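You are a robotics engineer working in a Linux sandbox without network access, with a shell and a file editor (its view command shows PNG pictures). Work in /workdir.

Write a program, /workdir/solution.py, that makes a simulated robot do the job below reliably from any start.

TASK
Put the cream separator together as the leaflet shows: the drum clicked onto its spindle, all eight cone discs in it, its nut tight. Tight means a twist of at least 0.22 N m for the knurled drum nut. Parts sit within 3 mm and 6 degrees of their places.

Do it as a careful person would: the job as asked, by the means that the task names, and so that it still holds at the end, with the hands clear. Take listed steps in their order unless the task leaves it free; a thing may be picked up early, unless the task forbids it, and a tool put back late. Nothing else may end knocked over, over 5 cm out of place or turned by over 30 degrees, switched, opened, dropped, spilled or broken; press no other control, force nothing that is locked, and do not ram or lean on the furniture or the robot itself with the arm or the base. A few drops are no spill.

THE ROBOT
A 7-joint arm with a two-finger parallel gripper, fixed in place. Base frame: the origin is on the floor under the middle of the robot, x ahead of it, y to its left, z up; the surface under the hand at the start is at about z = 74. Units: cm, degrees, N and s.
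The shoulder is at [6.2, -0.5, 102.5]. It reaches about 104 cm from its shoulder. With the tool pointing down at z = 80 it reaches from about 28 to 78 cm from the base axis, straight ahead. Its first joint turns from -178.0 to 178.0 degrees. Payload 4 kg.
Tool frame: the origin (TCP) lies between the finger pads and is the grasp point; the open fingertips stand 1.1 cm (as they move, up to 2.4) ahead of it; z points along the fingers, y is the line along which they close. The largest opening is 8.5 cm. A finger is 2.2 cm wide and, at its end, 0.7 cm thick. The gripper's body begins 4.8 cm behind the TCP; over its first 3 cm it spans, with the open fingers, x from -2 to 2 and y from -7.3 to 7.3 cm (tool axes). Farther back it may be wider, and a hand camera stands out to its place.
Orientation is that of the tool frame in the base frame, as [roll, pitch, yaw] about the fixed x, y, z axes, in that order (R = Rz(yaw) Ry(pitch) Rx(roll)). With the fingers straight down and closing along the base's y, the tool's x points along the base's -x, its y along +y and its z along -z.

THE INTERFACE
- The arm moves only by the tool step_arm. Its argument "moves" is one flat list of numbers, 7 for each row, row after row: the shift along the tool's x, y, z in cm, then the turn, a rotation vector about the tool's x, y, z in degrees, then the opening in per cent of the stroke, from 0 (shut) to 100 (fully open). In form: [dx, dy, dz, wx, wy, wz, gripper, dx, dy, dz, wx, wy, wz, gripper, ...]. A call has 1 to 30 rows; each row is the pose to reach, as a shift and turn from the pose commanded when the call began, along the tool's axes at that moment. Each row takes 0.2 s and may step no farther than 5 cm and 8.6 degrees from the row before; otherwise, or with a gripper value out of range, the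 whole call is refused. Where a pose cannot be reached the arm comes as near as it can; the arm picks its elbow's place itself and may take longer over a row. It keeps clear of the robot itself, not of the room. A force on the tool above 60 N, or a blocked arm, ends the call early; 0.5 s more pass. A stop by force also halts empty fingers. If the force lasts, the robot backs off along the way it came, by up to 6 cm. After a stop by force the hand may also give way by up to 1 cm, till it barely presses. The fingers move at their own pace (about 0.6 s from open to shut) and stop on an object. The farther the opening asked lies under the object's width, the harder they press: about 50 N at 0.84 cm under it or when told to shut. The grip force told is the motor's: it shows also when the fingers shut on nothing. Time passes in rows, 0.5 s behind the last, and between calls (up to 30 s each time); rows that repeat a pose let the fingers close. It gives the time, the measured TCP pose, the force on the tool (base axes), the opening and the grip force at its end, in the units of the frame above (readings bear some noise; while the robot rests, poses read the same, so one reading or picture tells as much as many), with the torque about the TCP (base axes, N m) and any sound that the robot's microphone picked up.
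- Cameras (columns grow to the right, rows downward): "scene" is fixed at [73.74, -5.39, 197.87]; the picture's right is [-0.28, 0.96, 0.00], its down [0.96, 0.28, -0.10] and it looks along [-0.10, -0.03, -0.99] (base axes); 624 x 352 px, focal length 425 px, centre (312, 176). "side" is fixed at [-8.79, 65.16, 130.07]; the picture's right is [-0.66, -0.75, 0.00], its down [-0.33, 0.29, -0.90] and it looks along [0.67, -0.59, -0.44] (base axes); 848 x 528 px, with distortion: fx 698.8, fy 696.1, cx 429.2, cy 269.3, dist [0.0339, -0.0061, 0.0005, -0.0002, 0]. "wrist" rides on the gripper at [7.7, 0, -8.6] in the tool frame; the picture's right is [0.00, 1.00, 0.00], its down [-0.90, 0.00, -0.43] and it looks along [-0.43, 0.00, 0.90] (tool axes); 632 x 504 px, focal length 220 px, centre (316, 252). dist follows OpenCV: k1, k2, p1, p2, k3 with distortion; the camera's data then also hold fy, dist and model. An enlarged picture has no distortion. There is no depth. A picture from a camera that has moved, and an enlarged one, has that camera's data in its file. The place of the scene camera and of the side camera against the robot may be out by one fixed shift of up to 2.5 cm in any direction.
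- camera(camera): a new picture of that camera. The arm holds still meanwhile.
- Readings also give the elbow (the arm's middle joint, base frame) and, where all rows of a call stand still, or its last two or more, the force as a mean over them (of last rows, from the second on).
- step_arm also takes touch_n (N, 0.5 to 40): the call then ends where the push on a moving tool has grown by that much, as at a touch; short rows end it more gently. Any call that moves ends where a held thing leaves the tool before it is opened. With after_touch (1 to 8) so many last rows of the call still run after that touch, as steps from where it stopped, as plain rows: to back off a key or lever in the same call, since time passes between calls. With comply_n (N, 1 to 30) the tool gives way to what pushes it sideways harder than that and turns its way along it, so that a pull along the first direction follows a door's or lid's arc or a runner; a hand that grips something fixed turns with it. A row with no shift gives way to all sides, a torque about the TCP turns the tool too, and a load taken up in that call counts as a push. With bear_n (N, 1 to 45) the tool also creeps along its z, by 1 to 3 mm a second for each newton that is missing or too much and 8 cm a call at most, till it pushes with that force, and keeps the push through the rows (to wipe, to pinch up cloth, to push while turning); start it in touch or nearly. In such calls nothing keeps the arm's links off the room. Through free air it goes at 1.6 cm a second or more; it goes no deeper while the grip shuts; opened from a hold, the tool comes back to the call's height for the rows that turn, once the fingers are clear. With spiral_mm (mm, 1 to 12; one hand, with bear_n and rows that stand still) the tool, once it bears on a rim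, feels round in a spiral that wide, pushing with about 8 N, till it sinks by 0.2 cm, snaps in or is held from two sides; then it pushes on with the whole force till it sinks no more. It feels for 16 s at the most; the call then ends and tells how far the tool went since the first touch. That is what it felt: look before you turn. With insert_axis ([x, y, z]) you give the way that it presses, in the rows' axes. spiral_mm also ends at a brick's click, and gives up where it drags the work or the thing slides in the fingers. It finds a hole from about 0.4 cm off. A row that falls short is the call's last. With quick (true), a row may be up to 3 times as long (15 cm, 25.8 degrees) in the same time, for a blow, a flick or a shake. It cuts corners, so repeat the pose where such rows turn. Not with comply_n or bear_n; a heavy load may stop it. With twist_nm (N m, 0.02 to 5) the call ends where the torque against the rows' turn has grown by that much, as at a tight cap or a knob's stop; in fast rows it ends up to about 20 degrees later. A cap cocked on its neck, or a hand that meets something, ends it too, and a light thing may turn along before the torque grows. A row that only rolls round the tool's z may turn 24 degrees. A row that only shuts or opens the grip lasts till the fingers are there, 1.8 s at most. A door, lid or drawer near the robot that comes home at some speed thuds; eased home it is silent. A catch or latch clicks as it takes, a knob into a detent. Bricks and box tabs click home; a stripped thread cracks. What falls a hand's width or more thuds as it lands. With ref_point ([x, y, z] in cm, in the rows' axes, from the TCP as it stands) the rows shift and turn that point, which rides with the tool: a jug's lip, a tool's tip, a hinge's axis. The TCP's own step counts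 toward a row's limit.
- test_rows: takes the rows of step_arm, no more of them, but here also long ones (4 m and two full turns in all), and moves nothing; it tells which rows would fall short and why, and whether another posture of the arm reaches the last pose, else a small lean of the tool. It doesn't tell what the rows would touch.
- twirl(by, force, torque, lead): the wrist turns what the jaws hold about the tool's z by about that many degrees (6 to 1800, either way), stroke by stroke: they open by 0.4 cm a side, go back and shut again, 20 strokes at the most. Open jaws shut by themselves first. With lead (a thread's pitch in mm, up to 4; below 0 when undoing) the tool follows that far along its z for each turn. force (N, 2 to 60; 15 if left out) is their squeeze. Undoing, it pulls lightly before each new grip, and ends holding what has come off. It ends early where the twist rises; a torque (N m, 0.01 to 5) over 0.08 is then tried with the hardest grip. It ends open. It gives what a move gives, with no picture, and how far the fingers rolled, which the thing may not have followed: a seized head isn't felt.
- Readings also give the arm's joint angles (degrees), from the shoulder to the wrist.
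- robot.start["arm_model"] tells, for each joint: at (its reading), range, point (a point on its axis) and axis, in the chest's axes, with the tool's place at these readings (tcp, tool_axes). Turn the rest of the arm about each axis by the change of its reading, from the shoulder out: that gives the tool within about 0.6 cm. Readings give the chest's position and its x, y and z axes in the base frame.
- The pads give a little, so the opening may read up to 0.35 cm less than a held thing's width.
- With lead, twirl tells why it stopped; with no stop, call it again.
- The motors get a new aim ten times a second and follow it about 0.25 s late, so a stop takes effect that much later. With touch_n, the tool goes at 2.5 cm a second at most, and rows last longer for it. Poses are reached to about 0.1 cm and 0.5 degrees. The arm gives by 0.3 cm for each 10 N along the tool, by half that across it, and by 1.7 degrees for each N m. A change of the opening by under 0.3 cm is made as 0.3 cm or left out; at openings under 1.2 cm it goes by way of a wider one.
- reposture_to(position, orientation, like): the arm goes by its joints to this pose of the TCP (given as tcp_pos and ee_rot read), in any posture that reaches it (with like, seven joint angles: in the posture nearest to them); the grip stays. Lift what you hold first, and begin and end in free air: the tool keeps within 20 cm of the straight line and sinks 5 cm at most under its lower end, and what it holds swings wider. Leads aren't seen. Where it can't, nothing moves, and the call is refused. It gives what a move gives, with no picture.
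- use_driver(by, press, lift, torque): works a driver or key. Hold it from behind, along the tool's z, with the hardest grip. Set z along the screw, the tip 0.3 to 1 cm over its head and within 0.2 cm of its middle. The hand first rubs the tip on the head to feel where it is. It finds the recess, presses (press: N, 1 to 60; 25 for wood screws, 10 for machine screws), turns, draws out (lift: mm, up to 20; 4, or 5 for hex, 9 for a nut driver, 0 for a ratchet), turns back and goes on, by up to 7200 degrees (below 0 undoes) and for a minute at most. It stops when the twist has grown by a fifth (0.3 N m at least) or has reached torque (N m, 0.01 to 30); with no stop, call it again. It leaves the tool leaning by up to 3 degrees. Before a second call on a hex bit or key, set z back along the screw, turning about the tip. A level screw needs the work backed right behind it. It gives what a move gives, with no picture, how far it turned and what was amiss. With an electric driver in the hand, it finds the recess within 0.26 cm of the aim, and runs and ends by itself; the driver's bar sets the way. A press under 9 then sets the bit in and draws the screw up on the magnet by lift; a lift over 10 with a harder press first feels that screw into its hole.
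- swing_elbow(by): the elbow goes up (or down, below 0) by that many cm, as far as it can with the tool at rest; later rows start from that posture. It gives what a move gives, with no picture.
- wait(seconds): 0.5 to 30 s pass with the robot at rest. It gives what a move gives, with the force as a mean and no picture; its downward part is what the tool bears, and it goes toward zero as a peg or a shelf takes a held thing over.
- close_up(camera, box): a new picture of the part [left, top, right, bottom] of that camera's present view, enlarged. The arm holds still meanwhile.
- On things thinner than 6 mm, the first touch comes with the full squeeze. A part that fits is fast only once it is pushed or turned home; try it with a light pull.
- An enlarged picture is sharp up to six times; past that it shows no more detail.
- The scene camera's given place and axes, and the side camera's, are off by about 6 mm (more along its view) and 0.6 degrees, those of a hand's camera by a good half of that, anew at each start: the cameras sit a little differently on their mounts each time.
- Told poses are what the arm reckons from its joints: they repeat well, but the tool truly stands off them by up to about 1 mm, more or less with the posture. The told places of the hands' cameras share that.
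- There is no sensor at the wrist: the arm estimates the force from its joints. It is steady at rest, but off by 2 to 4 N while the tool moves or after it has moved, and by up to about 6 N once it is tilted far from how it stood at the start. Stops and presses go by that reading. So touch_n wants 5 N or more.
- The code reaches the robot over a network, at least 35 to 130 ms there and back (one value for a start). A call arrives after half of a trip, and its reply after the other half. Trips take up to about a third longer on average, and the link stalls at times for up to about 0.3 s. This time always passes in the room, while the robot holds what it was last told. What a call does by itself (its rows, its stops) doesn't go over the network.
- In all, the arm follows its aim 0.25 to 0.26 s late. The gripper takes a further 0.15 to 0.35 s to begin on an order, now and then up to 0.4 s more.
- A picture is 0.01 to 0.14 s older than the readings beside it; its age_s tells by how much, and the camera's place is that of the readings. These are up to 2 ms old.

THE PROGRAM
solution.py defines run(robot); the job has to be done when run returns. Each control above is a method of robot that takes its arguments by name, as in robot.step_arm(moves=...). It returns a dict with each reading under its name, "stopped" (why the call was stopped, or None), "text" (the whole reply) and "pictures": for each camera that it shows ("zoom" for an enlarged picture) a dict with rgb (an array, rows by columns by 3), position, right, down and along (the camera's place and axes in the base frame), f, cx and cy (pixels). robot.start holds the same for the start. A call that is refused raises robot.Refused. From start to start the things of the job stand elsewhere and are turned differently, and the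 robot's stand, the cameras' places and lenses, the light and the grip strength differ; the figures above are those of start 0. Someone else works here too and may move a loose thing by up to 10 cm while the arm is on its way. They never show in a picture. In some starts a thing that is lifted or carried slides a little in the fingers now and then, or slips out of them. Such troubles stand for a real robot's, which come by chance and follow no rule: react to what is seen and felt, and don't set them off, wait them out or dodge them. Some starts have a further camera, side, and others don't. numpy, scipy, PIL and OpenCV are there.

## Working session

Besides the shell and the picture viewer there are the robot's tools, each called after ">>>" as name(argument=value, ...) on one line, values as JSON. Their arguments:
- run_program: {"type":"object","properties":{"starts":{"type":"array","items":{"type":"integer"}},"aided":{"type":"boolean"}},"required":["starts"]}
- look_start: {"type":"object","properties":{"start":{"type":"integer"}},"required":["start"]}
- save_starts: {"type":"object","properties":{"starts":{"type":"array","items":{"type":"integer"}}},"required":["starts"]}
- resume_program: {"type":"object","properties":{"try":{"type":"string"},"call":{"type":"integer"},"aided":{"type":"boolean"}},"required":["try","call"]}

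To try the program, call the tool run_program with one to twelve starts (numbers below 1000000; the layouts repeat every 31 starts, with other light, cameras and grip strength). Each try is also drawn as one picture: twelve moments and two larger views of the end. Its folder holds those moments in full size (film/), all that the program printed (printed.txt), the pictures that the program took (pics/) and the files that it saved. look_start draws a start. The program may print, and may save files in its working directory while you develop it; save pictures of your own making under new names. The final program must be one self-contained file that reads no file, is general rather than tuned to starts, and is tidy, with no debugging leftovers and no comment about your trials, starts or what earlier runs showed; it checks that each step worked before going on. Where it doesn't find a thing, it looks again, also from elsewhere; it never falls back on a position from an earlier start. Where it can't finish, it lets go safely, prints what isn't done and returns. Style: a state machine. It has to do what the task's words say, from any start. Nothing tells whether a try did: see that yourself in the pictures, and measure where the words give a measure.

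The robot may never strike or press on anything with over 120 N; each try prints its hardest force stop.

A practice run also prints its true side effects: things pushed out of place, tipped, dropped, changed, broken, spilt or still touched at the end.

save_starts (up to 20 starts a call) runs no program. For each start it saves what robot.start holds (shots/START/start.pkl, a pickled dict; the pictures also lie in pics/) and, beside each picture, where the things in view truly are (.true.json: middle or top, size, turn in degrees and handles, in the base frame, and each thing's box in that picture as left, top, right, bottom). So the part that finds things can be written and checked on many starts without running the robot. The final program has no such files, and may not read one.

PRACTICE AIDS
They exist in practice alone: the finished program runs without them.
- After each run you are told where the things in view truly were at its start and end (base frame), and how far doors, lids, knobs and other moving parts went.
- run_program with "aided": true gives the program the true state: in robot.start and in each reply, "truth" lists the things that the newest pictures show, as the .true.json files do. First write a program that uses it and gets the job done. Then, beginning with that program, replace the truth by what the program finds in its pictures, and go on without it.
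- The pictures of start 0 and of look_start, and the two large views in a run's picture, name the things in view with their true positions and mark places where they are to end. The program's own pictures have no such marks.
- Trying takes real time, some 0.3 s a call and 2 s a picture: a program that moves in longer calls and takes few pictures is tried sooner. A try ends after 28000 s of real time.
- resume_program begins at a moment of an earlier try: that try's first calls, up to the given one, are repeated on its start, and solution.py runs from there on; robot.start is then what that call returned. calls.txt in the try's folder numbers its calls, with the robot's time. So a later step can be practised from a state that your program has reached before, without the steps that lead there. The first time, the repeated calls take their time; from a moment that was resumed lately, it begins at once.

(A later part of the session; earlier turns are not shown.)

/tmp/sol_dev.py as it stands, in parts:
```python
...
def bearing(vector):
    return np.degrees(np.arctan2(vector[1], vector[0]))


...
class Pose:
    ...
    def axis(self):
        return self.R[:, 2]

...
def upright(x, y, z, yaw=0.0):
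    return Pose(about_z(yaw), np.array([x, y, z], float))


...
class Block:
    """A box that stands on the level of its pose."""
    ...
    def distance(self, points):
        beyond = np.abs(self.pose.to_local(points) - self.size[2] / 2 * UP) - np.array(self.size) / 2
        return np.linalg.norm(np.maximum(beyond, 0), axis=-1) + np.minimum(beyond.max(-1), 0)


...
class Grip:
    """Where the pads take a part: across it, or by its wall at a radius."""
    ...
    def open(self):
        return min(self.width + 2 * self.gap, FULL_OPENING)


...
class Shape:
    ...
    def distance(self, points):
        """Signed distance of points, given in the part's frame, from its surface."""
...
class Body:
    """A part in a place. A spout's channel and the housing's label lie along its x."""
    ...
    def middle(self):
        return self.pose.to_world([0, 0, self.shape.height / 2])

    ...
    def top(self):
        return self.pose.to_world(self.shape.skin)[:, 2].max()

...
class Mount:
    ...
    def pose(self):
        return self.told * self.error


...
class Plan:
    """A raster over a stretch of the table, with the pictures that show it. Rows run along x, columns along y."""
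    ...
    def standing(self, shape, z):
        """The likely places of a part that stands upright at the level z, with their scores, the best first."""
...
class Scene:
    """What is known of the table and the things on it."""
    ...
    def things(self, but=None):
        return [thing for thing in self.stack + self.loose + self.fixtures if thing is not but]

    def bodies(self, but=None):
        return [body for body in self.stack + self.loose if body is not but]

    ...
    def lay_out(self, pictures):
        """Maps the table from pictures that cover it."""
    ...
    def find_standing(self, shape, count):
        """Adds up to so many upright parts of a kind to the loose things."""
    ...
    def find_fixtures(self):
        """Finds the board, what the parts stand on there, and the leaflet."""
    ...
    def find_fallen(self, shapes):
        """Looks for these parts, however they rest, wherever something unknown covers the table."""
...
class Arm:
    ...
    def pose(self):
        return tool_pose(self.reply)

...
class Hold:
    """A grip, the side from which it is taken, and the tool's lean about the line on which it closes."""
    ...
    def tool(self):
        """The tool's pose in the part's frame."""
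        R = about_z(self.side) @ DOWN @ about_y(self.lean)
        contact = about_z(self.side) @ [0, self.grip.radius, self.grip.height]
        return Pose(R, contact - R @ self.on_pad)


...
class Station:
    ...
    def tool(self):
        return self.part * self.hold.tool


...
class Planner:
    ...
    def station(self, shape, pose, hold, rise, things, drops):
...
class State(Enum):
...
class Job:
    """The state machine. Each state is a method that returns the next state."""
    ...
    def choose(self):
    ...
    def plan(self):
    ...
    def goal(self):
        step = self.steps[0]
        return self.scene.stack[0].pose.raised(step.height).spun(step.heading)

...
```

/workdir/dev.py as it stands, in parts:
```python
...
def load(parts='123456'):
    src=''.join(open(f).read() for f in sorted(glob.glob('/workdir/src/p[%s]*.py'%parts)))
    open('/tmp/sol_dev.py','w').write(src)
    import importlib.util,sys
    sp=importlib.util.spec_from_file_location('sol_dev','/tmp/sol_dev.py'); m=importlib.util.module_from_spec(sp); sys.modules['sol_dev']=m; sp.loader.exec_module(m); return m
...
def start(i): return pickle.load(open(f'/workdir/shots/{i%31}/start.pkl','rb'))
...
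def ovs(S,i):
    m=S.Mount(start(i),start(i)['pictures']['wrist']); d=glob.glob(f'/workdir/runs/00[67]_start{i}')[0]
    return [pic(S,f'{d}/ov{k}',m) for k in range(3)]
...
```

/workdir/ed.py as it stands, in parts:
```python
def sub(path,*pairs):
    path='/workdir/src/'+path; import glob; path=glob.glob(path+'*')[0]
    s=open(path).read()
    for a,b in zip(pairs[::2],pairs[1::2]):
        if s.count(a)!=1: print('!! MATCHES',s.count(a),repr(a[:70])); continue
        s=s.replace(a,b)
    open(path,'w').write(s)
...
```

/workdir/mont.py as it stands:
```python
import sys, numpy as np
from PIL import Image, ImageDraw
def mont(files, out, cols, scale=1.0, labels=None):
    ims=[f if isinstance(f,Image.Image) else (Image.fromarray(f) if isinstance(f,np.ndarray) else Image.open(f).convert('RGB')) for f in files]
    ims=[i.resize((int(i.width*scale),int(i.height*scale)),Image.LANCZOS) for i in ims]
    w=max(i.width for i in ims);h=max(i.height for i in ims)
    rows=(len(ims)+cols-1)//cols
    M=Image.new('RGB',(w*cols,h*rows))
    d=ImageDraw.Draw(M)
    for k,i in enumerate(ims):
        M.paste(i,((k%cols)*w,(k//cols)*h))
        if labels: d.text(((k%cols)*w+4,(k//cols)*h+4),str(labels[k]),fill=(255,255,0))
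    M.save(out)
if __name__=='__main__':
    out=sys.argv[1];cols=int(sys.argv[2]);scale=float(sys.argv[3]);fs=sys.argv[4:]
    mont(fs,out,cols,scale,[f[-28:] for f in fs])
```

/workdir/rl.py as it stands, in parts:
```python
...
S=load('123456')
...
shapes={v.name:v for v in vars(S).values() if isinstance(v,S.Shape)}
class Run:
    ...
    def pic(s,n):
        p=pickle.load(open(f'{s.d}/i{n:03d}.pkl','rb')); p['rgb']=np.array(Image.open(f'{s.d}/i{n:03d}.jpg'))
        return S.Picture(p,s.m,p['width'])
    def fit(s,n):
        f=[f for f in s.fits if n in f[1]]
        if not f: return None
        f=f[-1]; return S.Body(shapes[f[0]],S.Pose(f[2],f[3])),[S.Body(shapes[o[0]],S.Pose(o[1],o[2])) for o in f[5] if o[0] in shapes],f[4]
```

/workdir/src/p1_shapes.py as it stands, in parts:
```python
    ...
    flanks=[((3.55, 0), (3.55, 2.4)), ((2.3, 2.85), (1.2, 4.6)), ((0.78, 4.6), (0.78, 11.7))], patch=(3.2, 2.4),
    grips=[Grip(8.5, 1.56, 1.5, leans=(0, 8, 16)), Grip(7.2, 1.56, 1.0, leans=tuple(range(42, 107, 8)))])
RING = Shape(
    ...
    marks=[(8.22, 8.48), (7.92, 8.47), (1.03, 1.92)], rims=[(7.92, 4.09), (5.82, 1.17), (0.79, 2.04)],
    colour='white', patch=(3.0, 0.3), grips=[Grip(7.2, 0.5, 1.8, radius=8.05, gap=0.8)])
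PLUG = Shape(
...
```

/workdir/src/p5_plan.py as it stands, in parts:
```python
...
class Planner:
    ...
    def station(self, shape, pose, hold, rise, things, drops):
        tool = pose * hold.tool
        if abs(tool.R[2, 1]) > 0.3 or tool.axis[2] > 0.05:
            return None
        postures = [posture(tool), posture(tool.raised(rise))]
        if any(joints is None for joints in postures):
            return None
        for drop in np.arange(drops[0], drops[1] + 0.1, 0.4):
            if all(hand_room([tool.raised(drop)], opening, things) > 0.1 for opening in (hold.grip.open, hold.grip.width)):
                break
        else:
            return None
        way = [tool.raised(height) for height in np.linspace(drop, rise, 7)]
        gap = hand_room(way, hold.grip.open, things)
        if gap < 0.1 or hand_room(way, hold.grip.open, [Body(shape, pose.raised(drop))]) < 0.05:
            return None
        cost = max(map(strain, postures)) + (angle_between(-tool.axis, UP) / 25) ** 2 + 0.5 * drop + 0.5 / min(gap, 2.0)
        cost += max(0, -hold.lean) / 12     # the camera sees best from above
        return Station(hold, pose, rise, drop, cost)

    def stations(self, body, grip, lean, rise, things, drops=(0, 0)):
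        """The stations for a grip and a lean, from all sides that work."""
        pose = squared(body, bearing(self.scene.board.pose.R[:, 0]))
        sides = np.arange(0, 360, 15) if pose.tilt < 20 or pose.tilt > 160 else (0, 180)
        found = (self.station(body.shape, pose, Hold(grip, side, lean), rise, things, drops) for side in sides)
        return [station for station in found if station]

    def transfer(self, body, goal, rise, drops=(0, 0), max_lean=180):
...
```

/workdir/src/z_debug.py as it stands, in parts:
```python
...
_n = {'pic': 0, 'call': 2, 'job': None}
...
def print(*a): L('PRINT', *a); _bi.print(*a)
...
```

```bash
cd /workdir && cat src/p4_arm.py; cat src/z_debug.py; cat t5.py t6.py; cat ed.py sm.py; ls runs | tail -45 | tr '\n' ' '
```

```text
# ---------------------------------------------------------------- the arm

SHOULDER = np.array([6.0, 0.0, 102.5])
UPPER_ARM, FOREARM, WRIST_TO_TCP = 42.1, 31.45, 30.95
JOINT_LIMITS = np.array([175, 126, 175, 145, 175, 117, 175.0])
REACH = 71.8                # of the wrist from the shoulder, short of a stretched elbow


def pose_at(joints):
    upper = about_z(joints[0]) @ about_y(joints[1])
    fore = upper @ about_z(-joints[2]) @ about_y(joints[3])
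    tool = fore @ about_z(-joints[4]) @ about_y(joints[5]) @ about_z(180 - joints[6])
    return Pose(tool, SHOULDER + UPPER_ARM * upper[:, 2] + FOREARM * fore[:, 2] + WRIST_TO_TCP * tool[:, 2])


def wrist_of(tool):
    return tool.p - WRIST_TO_TCP * tool.axis - SHOULDER


def posture(tool):
    """The joint angles for a tool pose, with the elbow up; None if it is out of reach."""
    wrist = wrist_of(tool)
    span = np.linalg.norm(wrist)
    if not 20 < span < REACH or np.hypot(*wrist[:2]) < 12:
        return None
    elbow = np.degrees(np.arccos((span ** 2 - UPPER_ARM ** 2 - FOREARM ** 2) / (2 * UPPER_ARM * FOREARM)))
    shoulder = angle_between(wrist / span, UP) - np.degrees(np.arcsin(FOREARM * np.sin(np.radians(elbow)) / span))
    hand = (about_z(bearing(wrist)) @ about_y(shoulder + elbow)).T @ tool.R @ about_z(180)
    roll = wrap(2 * bearing(hand[:, 2])) / 2
    bent = about_z(-roll) @ hand
    pitch = np.degrees(np.arctan2(bent[0, 2], bent[2, 2]))
    joints = np.array([bearing(wrist), shoulder, 0, elbow, -roll, pitch, -bearing((about_y(-pitch) @ bent)[:, 0])])
    return joints if np.all(np.abs(joints) < JOINT_LIMITS - 5) else None


def strain(joints):
    """A cost for postures near the joints' limits or with a stretched elbow."""
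    margins = np.append(JOINT_LIMITS - np.abs(joints), joints[3] - 15)
    return np.sum(np.maximum(0, 1 - margins / 30) ** 2) * 3 + (joints[6] / 180) ** 2 + (joints[4] / 120) ** 2


def within_reach(tool):
    """The pose itself, or the nearest one at its height that the wrist reaches."""
    wrist = wrist_of(tool)
    out = np.hypot(*wrist[:2])
    nearest, farthest = np.sqrt(np.maximum(np.array([29.0, REACH - 0.5]) ** 2 - wrist[2] ** 2, 15.0 ** 2))
    return tool.shifted((np.clip(out, nearest, farthest) - out) * unit(wrist * [1, 1, 0]))


def subdivided(poses, step, angle):
    """The poses that follow the first one, filled in so that no step is longer than given."""
    filled = []
    for a, b in zip(poses, poses[1:]):
        count = int(max(1, *np.ceil(np.array(a.gap(b)) / [step, angle])))
        filled += [a.toward(b, k / count) for k in range(1, count + 1)]
    return filled


class Arm:
    """The robot's controls, in terms of tool poses in the base frame."""

    def __init__(self, robot):
        self.robot = robot
        self.reply = robot.wait(seconds=0.5)
        self.lens = robot.camera(camera='wrist')['pictures']['wrist']
        self.mount = Mount(self.reply, self.lens)
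        self.aim = self.pose
        self.opening = FULL_OPENING

    @property
    def pose(self):
        return tool_pose(self.reply)

    @property
    def joints(self):
        return np.array(self.reply['joint angles'], float)

    @property
    def width(self):
        return self.reply['width']

    def call(self, control, **arguments):
        """Runs a control after which the arm's aim is where it stands."""
        try:
            self.reply = getattr(self.robot, control)(**arguments)
        except self.robot.Refused as refusal:
            raise Setback(f'{control} was refused: {refusal}')
        self.aim = self.pose
        return self.reply

    def follow(self, poses, step=3.0, angle=6.0, **options):
        """Moves through the poses. Returns why it was stopped on the way, if it was."""
        waiting = subdivided([self.aim, *poses], step, angle)
        while waiting:
            batch, waiting = waiting[:30], waiting[30:]
            rows = [[*self.aim.to_local(pose.p), *turn_vector(self.aim.R.T @ pose.R), 100 * self.opening / FULL_OPENING]
                    for pose in batch]
            stopped = self.call('step_arm', moves=[float(value) for row in rows for value in row], **options)['stopped']
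            if stopped:
                return stopped
            if np.all(np.array(batch[-1].gap(self.pose)) < [0.25, 1.2]):
                self.aim = batch[-1].toward(self.pose, 0.3)
        return None

    def go(self, *poses, **options):
        """Moves through the poses, with nothing expected in the way."""
        for way in (poses, poses[-1:], poses[-1:]):
            stopped = self.follow(way, **options)
            if stopped:
                raise Setback(f'the arm was stopped: {stopped}')
            if np.all(np.array(poses[-1].gap(self.pose)) < [0.6, 3.0]):
                return
            self.follow([self.aim])
        raise Setback('the arm did not get to its place')

    def settle(self, pose):
        """Goes to a pose and makes up for what is missing."""
        self.go(pose, step=1.5)
        for _ in range(2):
            if np.any(np.array(pose.gap(self.pose)) > [0.08, 0.6]):
                self.go(self.aim * self.pose.inverse() * self.pose.toward(pose, 0.8))

    def rise(self, height):
        """Goes up to a height, or as near to it as the arm gets."""
        if self.pose.p[2] < height:
            self.follow([within_reach(self.pose.raised(height - self.pose.p[2]))], step=1.5, touch_n=15)

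    def rest(self):
        """Lets the arm come to rest, so that its reading holds for the next picture."""
        self.reply = self.robot.wait(seconds=0.5)

    def set_opening(self, opening):
        self.opening = float(np.clip(opening, 0, FULL_OPENING))
        self.follow([self.aim] * 2)

    def repost(self, pose):
        """Goes by the joints to a pose in free air, with the elbow up."""
        angles = Rotation.from_matrix(pose.R).as_euler('xyz', degrees=True)
        if posture(pose) is None:
            raise Setback('a place is out of reach')
        self.call('reposture_to', position=pose.p.tolist(), orientation=angles.tolist(), like=posture(pose).tolist())

    def picture(self, points=None):
        """A picture of the hand camera, enlarged to the points if some are given."""
        box = np.array([[72, 0], [560, 389.0]])
        if points is not None:
            lens, seen = self.lens, (self.pose * self.mount.pose).to_local(points)
            size = np.array(lens['rgb'].shape[1::-1])
            pixels = np.clip([lens['cx'], lens['cy']] + lens['f'] * seen[:, :2] / np.maximum(seen[:, 2:], 1), 0, size)
            half = size / 2 * np.clip((np.ptp(pixels, axis=0) / size).max(), 0.2, 1)
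            middle = np.clip((pixels.min(0) + pixels.max(0)) / 2, half, size - half)
            box = np.array([middle - half, middle + half])
        reply = self.robot.close_up(camera='wrist', box=[int(round(value)) for value in box.ravel()])
        return Picture(reply['pictures']['zoom'], self.mount, self.width)

    def picture_of(self, body, margin=1.5):
        skin = body.pose.to_world(body.shape.skin)
        return self.picture(skin + margin * unit(skin - body.middle))

    def viewpoint(self, point, distance, yaw=0.0, lean=12.0, aside=0.0):
        """A tool pose from which the camera sees a point. At a lean of 12 it looks straight down on it."""
        R = about_z(bearing(point - SHOULDER) + 180 + yaw) @ DOWN @ about_y(lean)
        sight = R @ about_y(-12) @ turn([aside, 0, 0]) @ UP
        return within_reach(Pose(R, point - distance * sight - R @ self.mount.told.p))


# ================================================================ development only
import pickle as _pk, time as _tm, builtins as _bi
from PIL import Image as _Im
np.set_printoptions(precision=2, suppress=True, linewidth=200)
_log = open('log.txt', 'w', buffering=1)
_n = {'pic': 0, 'call': 2, 'job': None}
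def L(*a): _bi.print(*a, file=_log)
def print(*a): L('PRINT', *a); _bi.print(*a)
_call = Arm.call
def call(self, control, **a):
    want = None
    if control == 'step_arm':
        m = a['moves'][-7:]; want = self.aim * Pose(turn(m[3:6]), np.array(m[:3]))
    r = _call(self, control, **a); _n['call'] += 1
    if control == 'twirl' or (r['stopped'] and 'changed by as much' not in r['stopped']): L('STOP', r['stopped'], r['wrist_torque'])
    opts = {k: v for k, v in a.items() if k not in ('moves', 'position', 'orientation', 'like')}
    extra = [l for l in r['text'].split('\n') if not l.startswith(('time', 'tcp_pos', 'ee_rot', 'contact_f', 'wrist_t', 'width', 'grasp_f', 'joint', 'elbow', 'chest'))]
    L('  c%d t%.0f %s%s %s p%s%s F%s w%.2f/%.0f q%s %s' % (_n['call'], r['time'], control[:5], len(a.get('moves', [])) // 7 or '', opts or '', self.pose.p - 74 * UP,
      '' if want is None else ' e%s %.1f' % (self.pose.p - want.p, want.gap(self.pose)[1]), np.round(r['contact_force']).astype(int), r['width'], r['grasp_force'], np.round(self.joints).astype(int), ' | '.join(extra)[:400]))
    return r
Arm.call = call
_rest = Arm.rest
def rest(self): _rest(self); _n['call'] += 1
Arm.rest = rest
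_pic = Arm.picture
def picture(self, points=None):
    p = _pic(self, points); _n['pic'] += 1; _n['call'] += 1; p.n = _n['pic']
    _Im.fromarray(p.rgb).save('i%03d.jpg' % p.n, quality=95)
    c = p.hand * p.mount.told
    _pk.dump(dict(position=c.p, right=c.R[:, 0], down=c.R[:, 1], along=c.R[:, 2], f=p.f, cx=p.centre[0] + .5, cy=p.centre[1] + .5, width=self.width, err=(p.mount.error.R, p.mount.error.p), told=(p.mount.told.R, p.mount.told.p), gains=p.mount.gains), open('i%03d.pkl' % p.n, 'wb'))
    return p
Arm.picture = picture
_fit = fit
_fits = []
def fit(body, pictures, slack, others=(), **k):
    f = _fit(body, pictures, slack, others, **k); j = _n['job']; b = f.body
    rel = b.pose.p - j.scene.stack[0].pose.p if j.scene.stack else b.pose.p
    if len(pictures) < 4 or k.get('free_mount') or f.support > .4: L('  fit %s i%s sup %.2f n%d p%s rel%s moved%s tilt %.1f' % (b.shape.name, [p.n for p in pictures], f.support, f.count, b.pose.p - 74 * UP, rel, b.pose.p - body.pose.p, b.pose.tilt))
    _fits.append((b.shape.name, [p.n for p in pictures], b.pose.R, b.pose.p, f.support, [(o.shape.name, o.pose.R, o.pose.p) for o in others]))
    _pk.dump(_fits, open('fits.pkl', 'wb'))
    return f
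_bs = best_shift
def best_shift(body, pictures, shifts, others=(), **k):
    import sys
    r = _bs(body, pictures, shifts, others, **k)
    if sys._getframe(1).f_code.co_name == 'check_surroundings': L('  near %s i%d %.2f' % (body.shape.name, pictures[0].n, r[1]))
    return r
_cm = colour_match
def colour_match(*a):
    r = _cm(*a)
    if r < 0.8: L('  colour %.2f' % r)
    return r
_hd = headed
def headed(body, pictures, *a, **k):
    r = _hd(body, pictures, *a, **k); L('  headed %s %.1f score %.2f' % (body.shape.name, bearing(r[0].pose.R[:, 0]), r[1]))
    return r
def _wrap_state(name):
    f = getattr(Job, name)
    def g(self):
        _n['job'] = self; t = _tm.process_time()
        L('%s %s (c%d)' % (name.upper(), self.steps[0].shape.name if self.steps else '', _n['call']))
        r = f(self)
        if name == 'plan': L('  plan final=%s %s | %s side %s drop %s rise %.1f cost %.1f %.1f cpu %.1f' % (self.final, 'side %d lean %d r%.0f' % (self.pick.hold.side, self.pick.hold.lean, self.pick.hold.grip.radius), self.place.part.p, self.place.hold.side, self.place.drop, self.place.rise, self.pick.cost, self.place.cost, _tm.process_time() - t))
        if name == 'survey': L('  mount', self.arm.mount.error.p, turn_vector(self.arm.mount.error.R), 'housing', self.scene.stack[0].pose.p, 'label %.0f' % bearing(self.scene.stack[0].pose.R[:, 0]), [(b.shape.name, np.round(b.pose.p[:2]).tolist(), round(b.pose.tilt)) for b in self.scene.loose])
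        if name == 'set' and self.aside.any(): L('  ASIDE', self.aside)
        if name in ('grasp', 'set') and self.held: L('  held', self.held.pose.p - self.pick.hold.tool.inverse().p, '%.1f' % angle_between(self.held.pose.axis, self.pick.hold.tool.inverse().axis))
        return r
    setattr(Job, name, g)
for _s in State:
    if hasattr(Job, _s.name.lower()): _wrap_state(_s.name.lower())
from dev import *
import sys
S=load('123456')
np.set_printoptions(precision=1,suppress=True,linewidth=200)
rng=np.random.default_rng(0)
for k in range(200):
    q=np.array([rng.uniform(-60,60),rng.uniform(10,70),0,rng.uniform(40,120),rng.uniform(-80,80),rng.uniform(-100,100),rng.uniform(-160,160)])
    r=S.posture(S.pose_at(q))
    assert r is not None and np.abs(r-q).max()<1e-4,(q,r)
class Rb:
    def wait(s,**k): return s.start
    def camera(s,**k): return s.start
import os; SHOW=os.environ.get('SHOW','rubber ring').split(',')
for i in map(int,sys.argv[1:]):
    rb=Rb(); rb.start=start(i); J=S.Job(rb); sc=J.scene
    ps=ovs(S,i); sc.lay_out(ps)
    H=sc.plan.standing(S.HOUSING,74)[0][0]
    H=S.fit(H,ps,(1,1,.1,.01,.01),reach=.8,free_mount=True).body; H.pose=H.pose.spun(180); sc.stack=[H]
    for sh in S.SEARCH_ORDER: sc.find_standing(sh,J.missing(sh))
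    sc.find_fixtures(); sc.find_fallen([S.DRUM]*J.missing(S.DRUM)); J.inspect=lambda b:None
    print('START',i,H.pose.p)
    while J.steps:
        try:
            J.choose()
            while True:
                t=time.time(); J.plan()
                if J.part.shape.name in SHOW or not J.final: print('  %-14s %s lean %4d side %3d/%3d drop %.1f cost %.1f %.1f  %.1fs'%(J.part.shape.name,'final' if J.final else 'stop ',J.pick.hold.lean,J.pick.hold.side,J.place.hold.side,J.place.drop,J.pick.cost,J.place.cost,time.time()-t), '' if J.final else J.place.part.p)
                J.part.pose=J.place.part
                if J.final: break
            sc.loose.remove(J.part)
        except S.Setback as e: print('  !!',e)
        sc.stack.append(S.Body(J.steps[0].shape,J.goal())); J.steps.pop(0)
"""t6.py RUN[:a:b] or start-number ... : survey replay"""
from rl import *
import sys
ims=[]; _f=S.fit; sup=[]
def f2(*a,**k): r=_f(*a,**k); sup.append((round(r.support,2),round(r.body.pose.tilt))); return r
for name in sys.argv[1:]:
    sc=S.Scene()
    if name.isdigit():
        ps=ovs(S,int(name)); sc.lay_out(ps); H=sc.plan.standing(S.HOUSING,74)[0][0]; sc.stack=[S.fit(H,ps,(1,1,.1,.01,.01),reach=.8,free_mount=True).body]
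    else:
        n,a,b=(name.split(':')+[1,4])[:3]; R=Run(n); ps=[R.pic(n) for n in range(int(a),int(b)+1)]; sc.stack=[R.fit(5)[0]]
    sc.lay_out(ps); S.fit=f2; sup.clear(); t=time.time()
    for sh in S.SEARCH_ORDER: sc.find_standing(sh,8 if sh is S.DISC else 1)
    sc.find_fixtures(); blobs=sc.strays(); miss=[sh for sh in S.SEARCH_ORDER if sum(b.shape is sh for b in sc.loose)<(8 if sh is S.DISC else 1)]
    sc.find_fallen(list(miss))
    S.fit=_f; print(name,len(sc.loose),[m.name for m in miss],sc.loose[-1].pose.p,[int(len(b)*.04) for b in blobs[:5]],[(float(a),b) for a,b in sorted(sup)[::-1][:3]],'%.0fs'%(time.time()-t))
    im=np.zeros(sc.top.shape+(3,),np.uint8); num=sc.plan.nearest(S.is_smooth,74)[1]
    for k,p in enumerate(ps): v,c=sc.plan.view(p,75); im[num==k]=v[num==k]
    for b in blobs: ix=tuple(np.rint((b-sc.plan.low)/.2).astype(int).T); im[ix]=im[ix]//2+np.array([127,0,0],np.uint8)
    P=np.concatenate([sc.plan.xy,np.full(sc.top.shape+(1,),74.5)],-1)
    for th in sc.things():
        d=np.min([th.distance(P+[0,0,z]) for z in ((0,1,2,3,5) if isinstance(th,S.Body) else (0,))],0); im[np.abs(d-.1)<.1]=(255,0,255)
    im[cv2.morphologyEx(np.uint8(sc.top),cv2.MORPH_GRADIENT,np.ones((2,2)))>0]=(0,255,0)
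    ims.append(im[::-1,::-1][30:-30,30:-30].copy())
mont(ims,'v/a.png',min(len(ims),3),1 if len(ims)<3 else .68,sys.argv[1:])
def sub(path,*pairs):
    path='/workdir/src/'+path; import glob; path=glob.glob(path+'*')[0]
    s=open(path).read()
    for a,b in zip(pairs[::2],pairs[1::2]):
        if s.count(a)!=1: print('!! MATCHES',s.count(a),repr(a[:70])); continue
        s=s.replace(a,b)
    open(path,'w').write(s)
def between(path,a,b,new):
    path='/workdir/src/'+path; import glob; path=glob.glob(path+'*')[0]
    s=open(path).read(); i=s.index(a); j=s.index(b,i+1) if b else len(s); open(path,'w').write(s[:i]+new+s[j:])
"""sm.py RUNGLOB : a short account of runs"""
import sys,glob,re
for d in sorted(glob.glob('/workdir/runs/'+sys.argv[1]),key=lambda d:(d.split('_start')[0],int(d.split('start')[1]))):
    L=open(d+'/log.txt').read().split('\n'); out=[]; st=''; pic=0
    for k,l in enumerate(L):
        m=re.search(r' i\[(?:\d+, )*(\d+)\]',l)
        if m: pic=int(m.group(1))
        if re.match(r'[A-Z]{3,} ',l) and not l.startswith(('PRINT','STOP')): st=l; tries=0
        part=' '.join(st.split()[1:-1])
        if l.startswith('PRINT'): out.append('!%s @%s i%d'%(l[6:70],st.split()[-1],pic))
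        if 'plan final=False' in l: out.append('stop(%s)'%part)
        if st.startswith('SET') and "touch_n': 6.5" in l and 'step_' in l and 'changed by' in l and re.match(r'  c\d+ t\d+ step_[23] ',L[k+1]): out.append('catch(%s)'%part.split()[0])
        if 'ASIDE' in l: out.append(re.sub(r'\s+',' ',l.strip())[6:])
        if 'twirl' in l and l.startswith('  c') and 'rose to' in l: out.append('tight')
        if 'heard' in l: out.append('heard '+l.split('heard:')[1].strip()[:12])
        if st.startswith('CHECK') and part in('plug','drum nut','rubber ring') and l.startswith('  fit') and L[k+1].startswith(('CHOOSE','FINISH')): out.append(part.split()[-1]+re.sub(r'\s+',' ',re.search(r'rel(\[.*?\])',l).group(1))+re.search(r'tilt (\S+)',l).group(1))
    print(d.split('/')[-1],'; '.join(out))
002_start0 004_start0 005_start0 006_start0 006_start1 007_start10 007_start11 007_start12 007_start13 007_start2 007_start3 007_start4 007_start5 007_start6 007_start7 007_start8 007_start9 008_start0 008_start8 009_start8 010_start8 011_start8 012_start14 012_start2 012_start8 013_start0 013_start14 013_start2 014_start0 014_start14 014_start2 015_start2 016_start14 016_start2 016_start8 017_start14 018_start15 018_start16 018_start17 018_start18 018_start19 018_start20 
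```

```bash
cd /workdir && cat rl.py dev.py | head -120; python t6.py 018_start15 018_start20; grep -v "^  c" runs/018_start15/log.txt | head -40 | cut -c1-220
```

```text
from dev import *
S=load('123456')
np.set_printoptions(precision=2,suppress=True,linewidth=200)
shapes={v.name:v for v in vars(S).values() if isinstance(v,S.Shape)}
class Run:
    def __init__(s,name):
        s.d=glob.glob('/workdir/runs/'+name)[0]; s.i=int(s.d.split('start')[1].split('_')[0])
        s.fits=pickle.load(open(s.d+'/fits.pkl','rb'))
        last=sorted(glob.glob(s.d+'/i*.pkl'))[-1]; p=pickle.load(open(last,'rb'))
        s.m=S.Mount(start(s.i),start(s.i)['pictures']['wrist']); s.m.error=S.Pose(*p['err'])
        if 'told' in p: s.m.told=S.Pose(*p['told'])
        if 'gains' in p: s.m.gains=p['gains']
    def pic(s,n):
        p=pickle.load(open(f'{s.d}/i{n:03d}.pkl','rb')); p['rgb']=np.array(Image.open(f'{s.d}/i{n:03d}.jpg'))
        return S.Picture(p,s.m,p['width'])
    def fit(s,n):
        f=[f for f in s.fits if n in f[1]]
        if not f: return None
        f=f[-1]; return S.Body(shapes[f[0]],S.Pose(f[2],f[3])),[S.Body(shapes[o[0]],S.Pose(o[1],o[2])) for o in f[5] if o[0] in shapes],f[4]
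import glob, pickle, json, time
from PIL import Image
from mont import mont
def load(parts='123456'):
    src=''.join(open(f).read() for f in sorted(glob.glob('/workdir/src/p[%s]*.py'%parts)))
    open('/tmp/sol_dev.py','w').write(src)
    import importlib.util,sys
    sp=importlib.util.spec_from_file_location('sol_dev','/tmp/sol_dev.py'); m=importlib.util.module_from_spec(sp); sys.modules['sol_dev']=m; sp.loader.exec_module(m); return m
import numpy as np, cv2
def start(i): return pickle.load(open(f'/workdir/shots/{i%31}/start.pkl','rb'))
def pic(S,path,mount,w=None):
    p=pickle.load(open(path+'.pkl','rb')); p['rgb']=np.array(Image.open(path+'.png').convert('RGB'))
    return S.Picture(p,mount,p['width'] if w is None else w)
def ovs(S,i):
    m=S.Mount(start(i),start(i)['pictures']['wrist']); d=glob.glob(f'/workdir/runs/00[67]_start{i}')[0]
    return [pic(S,f'{d}/ov{k}',m) for k in range(3)]
def truth(i):
    T={}
    for c in ('scene','side','wrist'):
        for t in json.load(open(f'/workdir/shots/{i%31}/pics/000_{c}.true.json'))['things']: T[(t['name'],tuple(t['centre']))]=t
    return list(T.values())
def overlay(S,p,bodies,others=(),k=1,img=None,col=(255,0,255)):
    if img is None:
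        img=cv2.resize(p.rgb,None,fx=k,fy=k,interpolation=cv2.INTER_CUBIC).copy()
        e=cv2.morphologyEx(cv2.resize(p.free,None,fx=k,fy=k),cv2.MORPH_GRADIENT,np.ones((2,2)))>0; img[e]=(0,255,255)
    for b in bodies:
        pts,_=S.visible_edges(p,b,[o for o in others if o is not b])
        for u in p.project(pts): cv2.circle(img,tuple(int(round(x)) for x in (u+.5)*k-.5),1,col,-1)
    return img
018_start15 19 ['drum base'] [51.41 -3.03 78.07] [45, 0] [(0.87, 0), (0.83, 0), (0.82, 0)] 32s
018_start20 19 ['drum base'] [75.01 -4.88 78.1 ] [56] [(0.87, 0), (0.86, 0), (0.85, 0)] 35s
SURVEY drum base (c2)
  fit housing i[5, 6, 7, 8, 9] sup 0.98 n1031 p[58.43  7.1   0.07] rel[ 0.03 -0.1   0.07] moved[-0.07  0.02  0.07] tilt 0.0
  headed housing 180.0 score 0.46
  fit milk tank i[1, 2, 3, 4] sup 0.74 n640 p[ 60.33 -49.64  -0.05] rel[  1.9  -56.74  -0.12] moved[-0.07 -0.04 -0.05] tilt 0.5
  fit milk spout i[1, 2, 3, 4] sup 0.75 n933 p[76.89  6.89 -0.06] rel[18.46 -0.21 -0.13] moved[ 0.09  0.09 -0.06] tilt 0.2
  headed milk spout 168.8 score 0.51
  fit cream spout i[1, 2, 3, 4] sup 0.69 n723 p[ 71.98 -21.02   0.1 ] rel[ 13.56 -28.11   0.02] moved[ 0.18 -0.22  0.1 ] tilt 0.4
  headed cream spout 3.7 score 0.62
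  fit float chamber i[1, 2, 3, 4] sup 0.70 n925 p[ 46.01 -30.27   0.13] rel[-12.42 -37.37   0.06] moved[0.01 0.13 0.13] tilt 0.4
  fit necked disc i[1, 2, 3, 4] sup 0.73 n320 p[74.38 46.98  1.84] rel[15.95 39.88  1.77] moved[ 0.18 -0.02 -0.16] tilt 0.0
  fit rubber ring i[1, 2, 3, 4] sup 0.70 n580 p[72.48 36.61  1.54] rel[14.05 29.52  1.47] moved[ 0.08  0.01 -0.26] tilt 0.0
  fit float i[1, 2, 3, 4] sup 0.78 n478 p[38.67 27.53  0.21] rel[-19.76  20.44   0.13] moved[ 0.07 -0.07  0.21] tilt 0.1
  fit plug i[1, 2, 3, 4] sup 0.73 n307 p[70.   21.89  0.84] rel[11.57 14.8   0.76] moved[-0.    0.09  0.04] tilt 0.1
  fit drum hood i[1, 2, 3, 4] sup 0.82 n736 p[ 50.61 -15.24   0.04] rel[ -7.82 -22.34  -0.04] moved[ 0.01 -0.04  0.04] tilt 0.3
  fit drum nut i[1, 2, 3, 4] sup 0.69 n288 p[43.18 35.07  0.03] rel[-15.25  27.97  -0.04] moved[-0.02  0.07  0.03] tilt 0.0
  fit cone disc i[1, 2, 3, 4] sup 0.90 n466 p[52.96 24.97  2.02] rel[-5.47 17.88  1.94] moved[-0.04 -0.03  0.02] tilt 0.2
  fit cone disc i[1, 2, 3, 4] sup 0.87 n351 p[56.08 41.72  1.89] rel[-2.35 34.62  1.82] moved[ 0.08 -0.08 -0.11] tilt 0.2
  fit cone disc i[1, 2, 3, 4] sup 0.85 n311 p[57.62 50.08  1.81] rel[-0.81 42.99  1.73] moved[ 0.02  0.08 -0.19] tilt 0.1
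  fit cone disc i[1, 2, 3, 4] sup 0.85 n459 p[54.5  33.33  2.  ] rel[-3.93 26.23  1.92] moved[-0.1  -0.07 -0.  ] tilt 0.1
  fit cone disc i[1, 2, 3, 4] sup 0.79 n346 p[64.44 40.18  1.84] rel[ 6.02 33.08  1.76] moved[ 0.04 -0.02 -0.16] tilt 0.2
  fit cone disc i[1, 2, 3, 4] sup 0.81 n466 p[61.31 23.42  2.  ] rel[ 2.88 16.33  1.93] moved[-0.09  0.02  0.  ] tilt 0.0
  fit cone disc i[1, 2, 3, 4] sup 0.77 n459 p[62.87 31.78  1.99] rel[ 4.44 24.69  1.92] moved[ 0.07 -0.02 -0.01] tilt 0.1
  fit cone disc i[1, 2, 3, 4] sup 0.84 n310 p[66.03 48.55  1.77] rel[ 7.6  41.45  1.69] moved[ 0.03 -0.05 -0.23] tilt 0.1
  fit drum base i[1, 2, 3, 4] sup 0.61 n936 p[51.42 -3.01  4.07] rel[ -7.01 -10.11   4.  ] moved[-0.02  0.11 -0.01] tilt 106.5
  mount [-0.19  0.05  0.45] [ 0.08  0.09 -0.15] housing [58.43  7.1  74.07] label 180 [('milk tank', [60.0, -50.0], 0), ('milk spout', [77.0, 7.0], 0), ('cream spout', [72.0, -21.0], 0), ('float chamber', [46.0, -30.0], 
CHOOSE drum base (c22)
  fit drum base i[10, 11] sup 0.64 n507 p[51.4  -2.98  4.04] rel[ -7.03 -10.08   3.97] moved[-0.02  0.03 -0.03] tilt 106.5
PLAN drum base (c26)
PRINT plan: no hold was found for the drum base
RECOVER drum base (c26)
SURVEY drum base (c27)
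  fit milk tank i[12, 13, 14, 15, 16] sup 0.72 n745 p[ 60.23 -49.65   0.03] rel[  1.8  -56.74  -0.04] moved[-0.17 -0.05  0.03] tilt 0.6
  fit milk spout i[12, 13, 14, 15, 16] sup 0.64 n1153 p[76.89  6.92 -0.1 ] rel[18.46 -0.17 -0.18] moved[ 0.09 -0.08 -0.1 ] tilt 0.2
  headed milk spout 168.8 score 0.56
  fit cream spout i[12, 13, 14, 15, 16] sup 0.73 n926 p[ 72.05 -20.96  -0.17] rel[ 13.62 -28.05  -0.24] moved[ 0.05 -0.16 -0.17] tilt 0.4
  headed cream spout 3.7 score 0.64
  fit float chamber i[12, 13, 14, 15, 16] sup 0.64 n1169 p[ 46.01 -30.21  -0.12] rel[-12.42 -37.3   -0.19] moved[ 0.01 -0.21 -0.12] tilt 0.3
  fit necked disc i[12, 13, 14, 15, 16] sup 0.55 n384 p[74.29 46.97  2.13] rel[15.86 39.87  2.06] moved[-0.11 -0.03  0.13] tilt 0.1
  fit rubber ring i[12, 13, 14, 15, 16] sup 0.75 n693 p[72.32 36.59  1.96] rel[13.89 29.5   1.89] moved[-0.08 -0.01  0.16] tilt 0.2
  fit float i[12, 13, 14, 15, 16] sup 0.73 n637 p[38.66 27.58  0.07] rel[-19.77  20.48  -0.01] moved[ 0.06 -0.02  0.07] tilt 0.1
```

View /workdir/v/a.png

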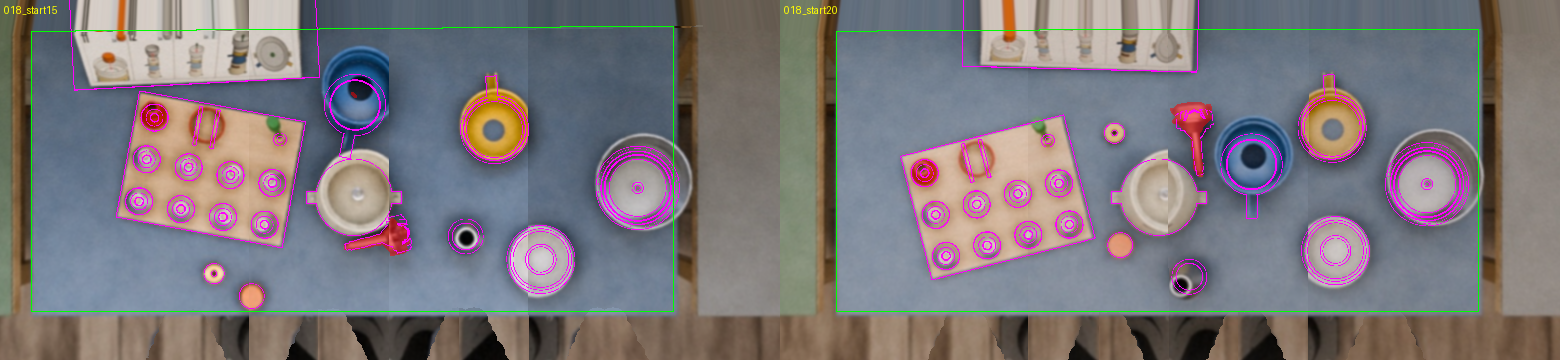

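```bash
cd /workdir && mkdir -p scenes && cat > scn.py <<'EOF'
"""scene cache: dump(scene)->dict, job(S,dict)->Job"""
from rl import *
def enc(t):
    return ('block',t.pose.R,t.pose.p,t.size) if type(t).__name__=='Block' else (t.shape.name,t.pose.R,t.pose.p)
def dump(sc,steps=None):
    return dict(stack=[enc(t) for t in sc.stack],loose=[enc(t) for t in sc.loose],fixtures=[enc(t) for t in sc.fixtures],top=np.packbits(sc.top),shape=sc.top.shape,racks=[(s.name,p) for s,p in sc.racks])
def dec(e):
    return S.Block(S.Pose(e[1],e[2]),e[3]) if e[0]=='block' else S.Body(shapes[e[0]],S.Pose(e[1],e[2]))
class Rb:
    def wait(s,**k): return s.start
    def camera(s,**k): return s.start
def job(d):
    if isinstance(d,(int,str)): d=pickle.load(open(f'/workdir/scenes/{d}.pkl' if str(d).isdigit() else glob.glob('/workdir/runs/'+d)[0],'rb'))
    rb=Rb(); rb.start=start(0); J=S.Job(rb); sc=J.scene
    sc.stack,sc.loose,sc.fixtures=([dec(e) for e in d[k]] for k in ('stack','loose','fixtures')); sc.board=sc.fixtures[0]
    sc.racks=[(shapes[n],p) for n,p in d['racks']]
    sc.plan=S.Plan([],(20,-84),(104,84)); sc.top=np.unpackbits(d['top'])[:np.prod(d['shape'])].reshape(d['shape']).astype(bool)
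    J.steps=J.steps[len(sc.stack)-1:]; J.inspect=lambda b:None
    return J
if __name__=='__main__':
    import sys
    for name in sys.argv[1:]:
        sc=S.Scene()
        if name.isdigit():
            i=int(name); ps=ovs(S,i); sc.lay_out(ps); H=sc.plan.standing(S.HOUSING,74)[0][0]; H=S.fit(H,ps,(1,1,.1,.01,.01),reach=.8,free_mount=True).body; H.pose=S.upright(*H.pose.p,180); sc.stack=[H]
        else:
            R=Run(name); i=R.i%31; ps=[R.pic(n) for n in range(1,5)]; H=R.fit(5)[0]; H.pose=S.upright(*H.pose.p,180); sc.stack=[H]
        sc.lay_out(ps)
        for sh in S.SEARCH_ORDER: sc.find_standing(sh,8 if sh is S.DISC else 1)
        sc.find_fixtures(); miss=[sh for sh in S.SEARCH_ORDER if sum(b.shape is sh for b in sc.loose)<(8 if sh is S.DISC else 1)]
        sc.find_fallen(list(miss)); print(i,len(sc.loose),flush=True)
        pickle.dump(dump(sc),open(f'scenes/{i}.pkl','wb'))
EOF
python - <<'EOF'
from ed import *
sub('z_debug',"""        r = f(self)
""","""        if name in ('choose', 'plan') and self.steps and (name == 'plan' or _n.get('fresh')):
            sc = self.scene; enc = lambda t: ('block', t.pose.R, t.pose.p, t.size) if isinstance(t, Block) else (t.shape.name, t.pose.R, t.pose.p)
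            _pk.dump(dict(stack=[enc(t) for t in sc.stack], loose=[enc(t) for t in sc.loose], fixtures=[enc(t) for t in sc.fixtures], top=np.packbits(sc.top), shape=sc.top.shape, racks=[(s.name, p) for s, p in sc.racks]), open('scene_c%03d.pkl' % _n['call'], 'wb'))
        _n['fresh'] = name == 'survey'
        r = f(self)
""")
EOF
(python scn.py 0 1 2 3 4 5 6 7 8 9 > /tmp/a.txt 2>&1 &  python scn.py 10 11 12 13 016_start14 018_start15 018_start16 018_start17 018_start18 018_start19 018_start20 > /tmp/b.txt 2>&1; wait); cat /tmp/a.txt /tmp/b.txt | tr '\n' ';'; grep -h "label" runs/01[68]*/log.txt | grep -o "label [-0-9]*" | tr '\n' ' '
```

```text
Traceback (most recent call last):;  File "/workdir/scn.py", line 2, in <module>;    from rl import *;  File "/workdir/rl.py", line 4, in <module>;    shapes={v.name:v for v in vars(S).values() if isinstance(v,S.Shape)};                                                               ^^^^^^^;AttributeError: module 'sol_dev' has no attribute 'Shape';10 19;11 19;12 19;13 19;14 19;15 19;16 19;17 19;18 19;19 19;20 19;label -180 label -180 label -180 label -180 label -180 label -180 label -180 label -180 label -180 label -180 label -180 label -180 label -180 label 180 label 180 label 180 label 180 label 180 label 180 label 180 label 180 label 180 label 180 label -180 label -180 label 180 label 180 label -180 label -180 label 180 label 180 label 180 label 180 label 180 label 180 label 180 label 180 label 180 label 180 label 180 label 180 
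```

```bash
cd /workdir && sed -i "s#open('/tmp/sol_dev.py','w').write(src)#import os; fn='/tmp/sol_dev%d.py'%(os.getpid()%50); open(fn,'w').write(src)#; s#'sol_dev','/tmp/sol_dev.py'#'sol_dev',fn#" dev.py && (python scn.py 0 1 2 3 4 > /tmp/a.txt 2>&1 &  python scn.py 5 6 7 8 9 > /tmp/b.txt 2>&1; wait); cat /tmp/a.txt /tmp/b.txt | tr '\n' ';'
```

```text
0 19;1 19;2 19;3 19;4 19;5 19;6 19;7 19;8 19;9 19;
```

```bash
cd /workdir && python - <<'EOF'
from ed import *
sub('p5',"""        if abs(tool.R[2, 1]) > 0.3 or tool.axis[2] > 0.05:
            return None
""","""        if tool.axis[2] > 0.05:
            return None
""",
"""        cost += max(0, -hold.lean) / 12     # the camera sees best from above
""","""        cost += max(0, -hold.lean) / 12     # the camera sees best from above
        cost += 8 * tool.R[2, 1] ** 2       # jaws that close level leave the part where it lies
""",
"""        sides = np.arange(0, 360, 15) if pose.tilt < 20 or pose.tilt > 160 else (0, 180)
        found = (self.station(body.shape, pose, Hold(grip, side, lean), rise, things, drops) for side in sides)
        return [station for station in found if station]
""","""        holds = [Hold(grip, side, lean) for side in np.arange(0, 360, 15)]
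        found = (self.station(body.shape, pose, hold, rise, things, drops)
                 for hold in holds if abs((pose * hold.tool).R[2, 1]) < 0.7)
        return [station for station in found if station]
""")
sub('p1',"""    grips=[Grip(8.5, 1.56, 1.5, leans=(0, 8, 16)), Grip(7.2, 1.56, 1.0, leans=tuple(range(42, 107, 8)))])""",
"""    grips=[Grip(8.5, 1.56, 1.5, leans=(0, 8, 16)), Grip(7.2, 1.56, 1.0, leans=tuple(range(42, 107, 8))),
           Grip(6.2, 1.56, 0.8, gap=0.5, leans=tuple(range(50, 107, 8)))])""",
"grips=[Grip(7.2, 0.5, 1.8, radius=8.05, gap=0.8)])","grips=[Grip(7.2, 0.5, 1.8, radius=8.05, gap=0.8, leans=tuple(range(0, 65, 8)))])")
EOF
cat > t5.py <<'EOF'
"""t5.py scenes : planner dry run"""
from scn import *
import sys,os
np.set_printoptions(precision=1,suppress=True,linewidth=200)
SHOW=os.environ.get('SHOW','').split(','); N=int(os.environ.get('N',99))
for i in sys.argv[1:]:
    J=job(i); sc=J.scene; out=[]; t0=time.time()
    for _ in range(N):
        if not J.steps: break
        try:
            st=S.State.CHOOSE
            for k in range(8):
                if st is S.State.CHOOSE: J.choose()
                t=time.time(); J.plan()
                if J.part.shape.name in SHOW or not J.final or J.pick.cost+J.place.cost>9: out.append('%s%s h%.1f l%d s%d d%.1f c%.0f+%.0f %.0fs'%(J.part.shape.name.split()[0],'' if J.final else '>lie' if J.place.part.tilt>20 else '>stop',J.pick.hold.grip.height,J.pick.hold.lean,J.pick.hold.side,J.place.drop,J.pick.cost,J.place.cost,time.time()-t))
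                J.part.pose=J.place.part
                if J.final: break
                st=S.State.PLAN if J.part.shape is J.steps[0].shape else S.State.CHOOSE
            sc.loose.remove(J.part)
        except S.Setback as e: out.append('!! %s'%e); sc.loose.remove(J.part)
        sc.stack.append(S.Body(J.steps[0].shape,J.goal())); J.steps.pop(0)
    print(i,'; '.join(out),'[%.0fs]'%(time.time()-t0),flush=True)
EOF
(python t5.py 15 20 19 0 1 2 3 4 5 6 > /tmp/a.txt 2>&1 &  python t5.py 7 8 9 10 11 12 13 14 16 17 18 > /tmp/b.txt 2>&1; wait); cat /tmp/a.txt /tmp/b.txt
```

```text
15 drum>lie h6.2 l106 s150 d0.0 c9+1 3s; drum>stop h6.2 l58 s180 d0.0 c4+6 1s; rubber h0.2 l40 s90 d1.8 c4+7 1s [20s]
20 drum>lie h6.2 l106 s210 d0.0 c6+1 3s; drum>stop h6.2 l82 s180 d0.0 c2+13 1s; rubber h0.2 l40 s270 d1.8 c4+7 1s [22s]
19 drum>stop h6.2 l66 s180 d0.0 c4+8 1s; rubber h0.2 l40 s90 d1.8 c4+7 1s [18s]
0 drum>stop h7.2 l82 s150 d0.0 c10+12 1s; rubber h0.2 l40 s270 d1.8 c4+7 1s [19s]
1 drum>stop h6.2 l82 s180 d0.0 c3+13 1s; rubber h0.2 l40 s270 d1.8 c4+7 1s [19s]
2 drum>stop h6.2 l58 s180 d0.0 c5+7 1s; rubber h0.2 l40 s270 d1.8 c4+7 1s; drum>stop h0.8 l8 s165 d0.0 c2+2 1s [19s]
3 drum>stop h6.2 l58 s165 d0.0 c6+6 1s; rubber h0.2 l40 s270 d1.8 c4+7 1s [19s]
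4 drum>stop h6.2 l58 s180 d0.0 c5+6 1s; rubber h0.2 l40 s270 d1.8 c4+7 1s [20s]
5 drum>stop h7.2 l90 s180 d0.0 c4+14 0s; rubber h0.2 l40 s90 d1.8 c4+7 1s [20s]
6 drum>stop h7.2 l90 s195 d0.0 c5+15 1s; rubber h0.2 l40 s90 d1.8 c4+7 1s [19s]
7 drum>stop h6.2 l82 s165 d0.0 c3+12 0s; rubber h0.2 l40 s270 d1.8 c4+7 1s; float>stop h1.5 l16 s225 d0.0 c2+1 1s [20s]
8 rubber h0.2 l40 s270 d1.8 c4+7 1s [18s]
9 drum>stop h6.2 l74 s195 d0.0 c4+10 1s; rubber h0.2 l40 s90 d1.8 c4+7 1s [17s]
10 drum>stop h6.2 l66 s180 d0.0 c3+8 0s; rubber h0.2 l40 s270 d1.8 c4+6 1s [18s]
11 drum>stop h6.2 l58 s195 d0.0 c6+6 1s; rubber h0.2 l40 s270 d1.8 c4+7 1s; !! no hold was found for the float [19s]
12 drum>stop h7.2 l90 s150 d0.0 c9+15 0s; rubber h0.2 l40 s270 d1.8 c4+7 1s [18s]
13 drum>stop h6.2 l66 s195 d0.0 c6+8 1s; rubber h0.2 l40 s270 d1.8 c4+7 1s [17s]
14 rubber h0.2 l40 s270 d1.8 c4+7 1s [17s]
16 drum>stop h6.2 l82 s165 d0.0 c3+11 1s; rubber h0.2 l40 s270 d1.8 c4+7 1s [20s]
17 rubber h0.2 l40 s270 d1.8 c4+7 1s; drum>stop h0.8 l-8 s330 d0.0 c3+2 1s [18s]
18 drum>stop h6.2 l58 s195 d0.0 c6+6 1s; rubber h0.2 l40 s270 d1.8 c4+7 1s [19s]
```

```bash
cd /workdir && python - <<'EOF'
from scn import *
J=job(11); sc=J.scene
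print([(b.shape.name[:6],b.pose.p.round(1).tolist()) for b in sc.bodies() if b.shape is not S.DISC])
for f in sc.fixtures:
    if isinstance(f,S.Block) and f.size[0]>10: print(f.pose.p,f.size,S.bearing(f.pose.R[:,0]))
b=[b for b in sc.loose if b.shape is S.FLOAT][0]
print([(getattr(getattr(t,'shape',None),'name','block'),round(float(t.distance(b.middle[None])[0]),1)) for t in sc.things(but=b) if t.distance(b.middle[None])[0]<10])
EOF
python t6.py 11
```

```text
[('housin', [48.2, 7.3, 74.0]), ('milk t', [44.0, -47.4, 74.0]), ('milk s', [62.5, -10.6, 74.0]), ('cream ', [70.2, -28.0, 74.0]), ('float ', [33.8, -28.9, 74.0]), ('necked', [55.4, 51.5, 76.0]), ('rubber', [58.2, 41.2, 75.8]), ('plug', [62.6, 27.0, 74.8]), ('drum h', [34.1, -13.7, 74.0]), ('drum n', [59.4, 8.8, 74.0]), ('float', [29.3, 52.9, 76.5]), ('drum b', [36.4, -1.0, 78.1])]
[51.07 36.9  74.  ] (25.143482208251953, 33.13090515136719, 0.8) 15.572532653808592
[79.06 31.49 69.  ] (20, np.float32(48.397923), 30.6) 0.5968093978712196
[('cone disc', 8.2), ('block', 6.2), ('peg', 9.9)]
11 19 ['float', 'drum base'] [36.41 -1.   78.1 ] [57, 22, 0] [(0.96, 180), (0.94, 0), (0.94, 0)] 33s
```

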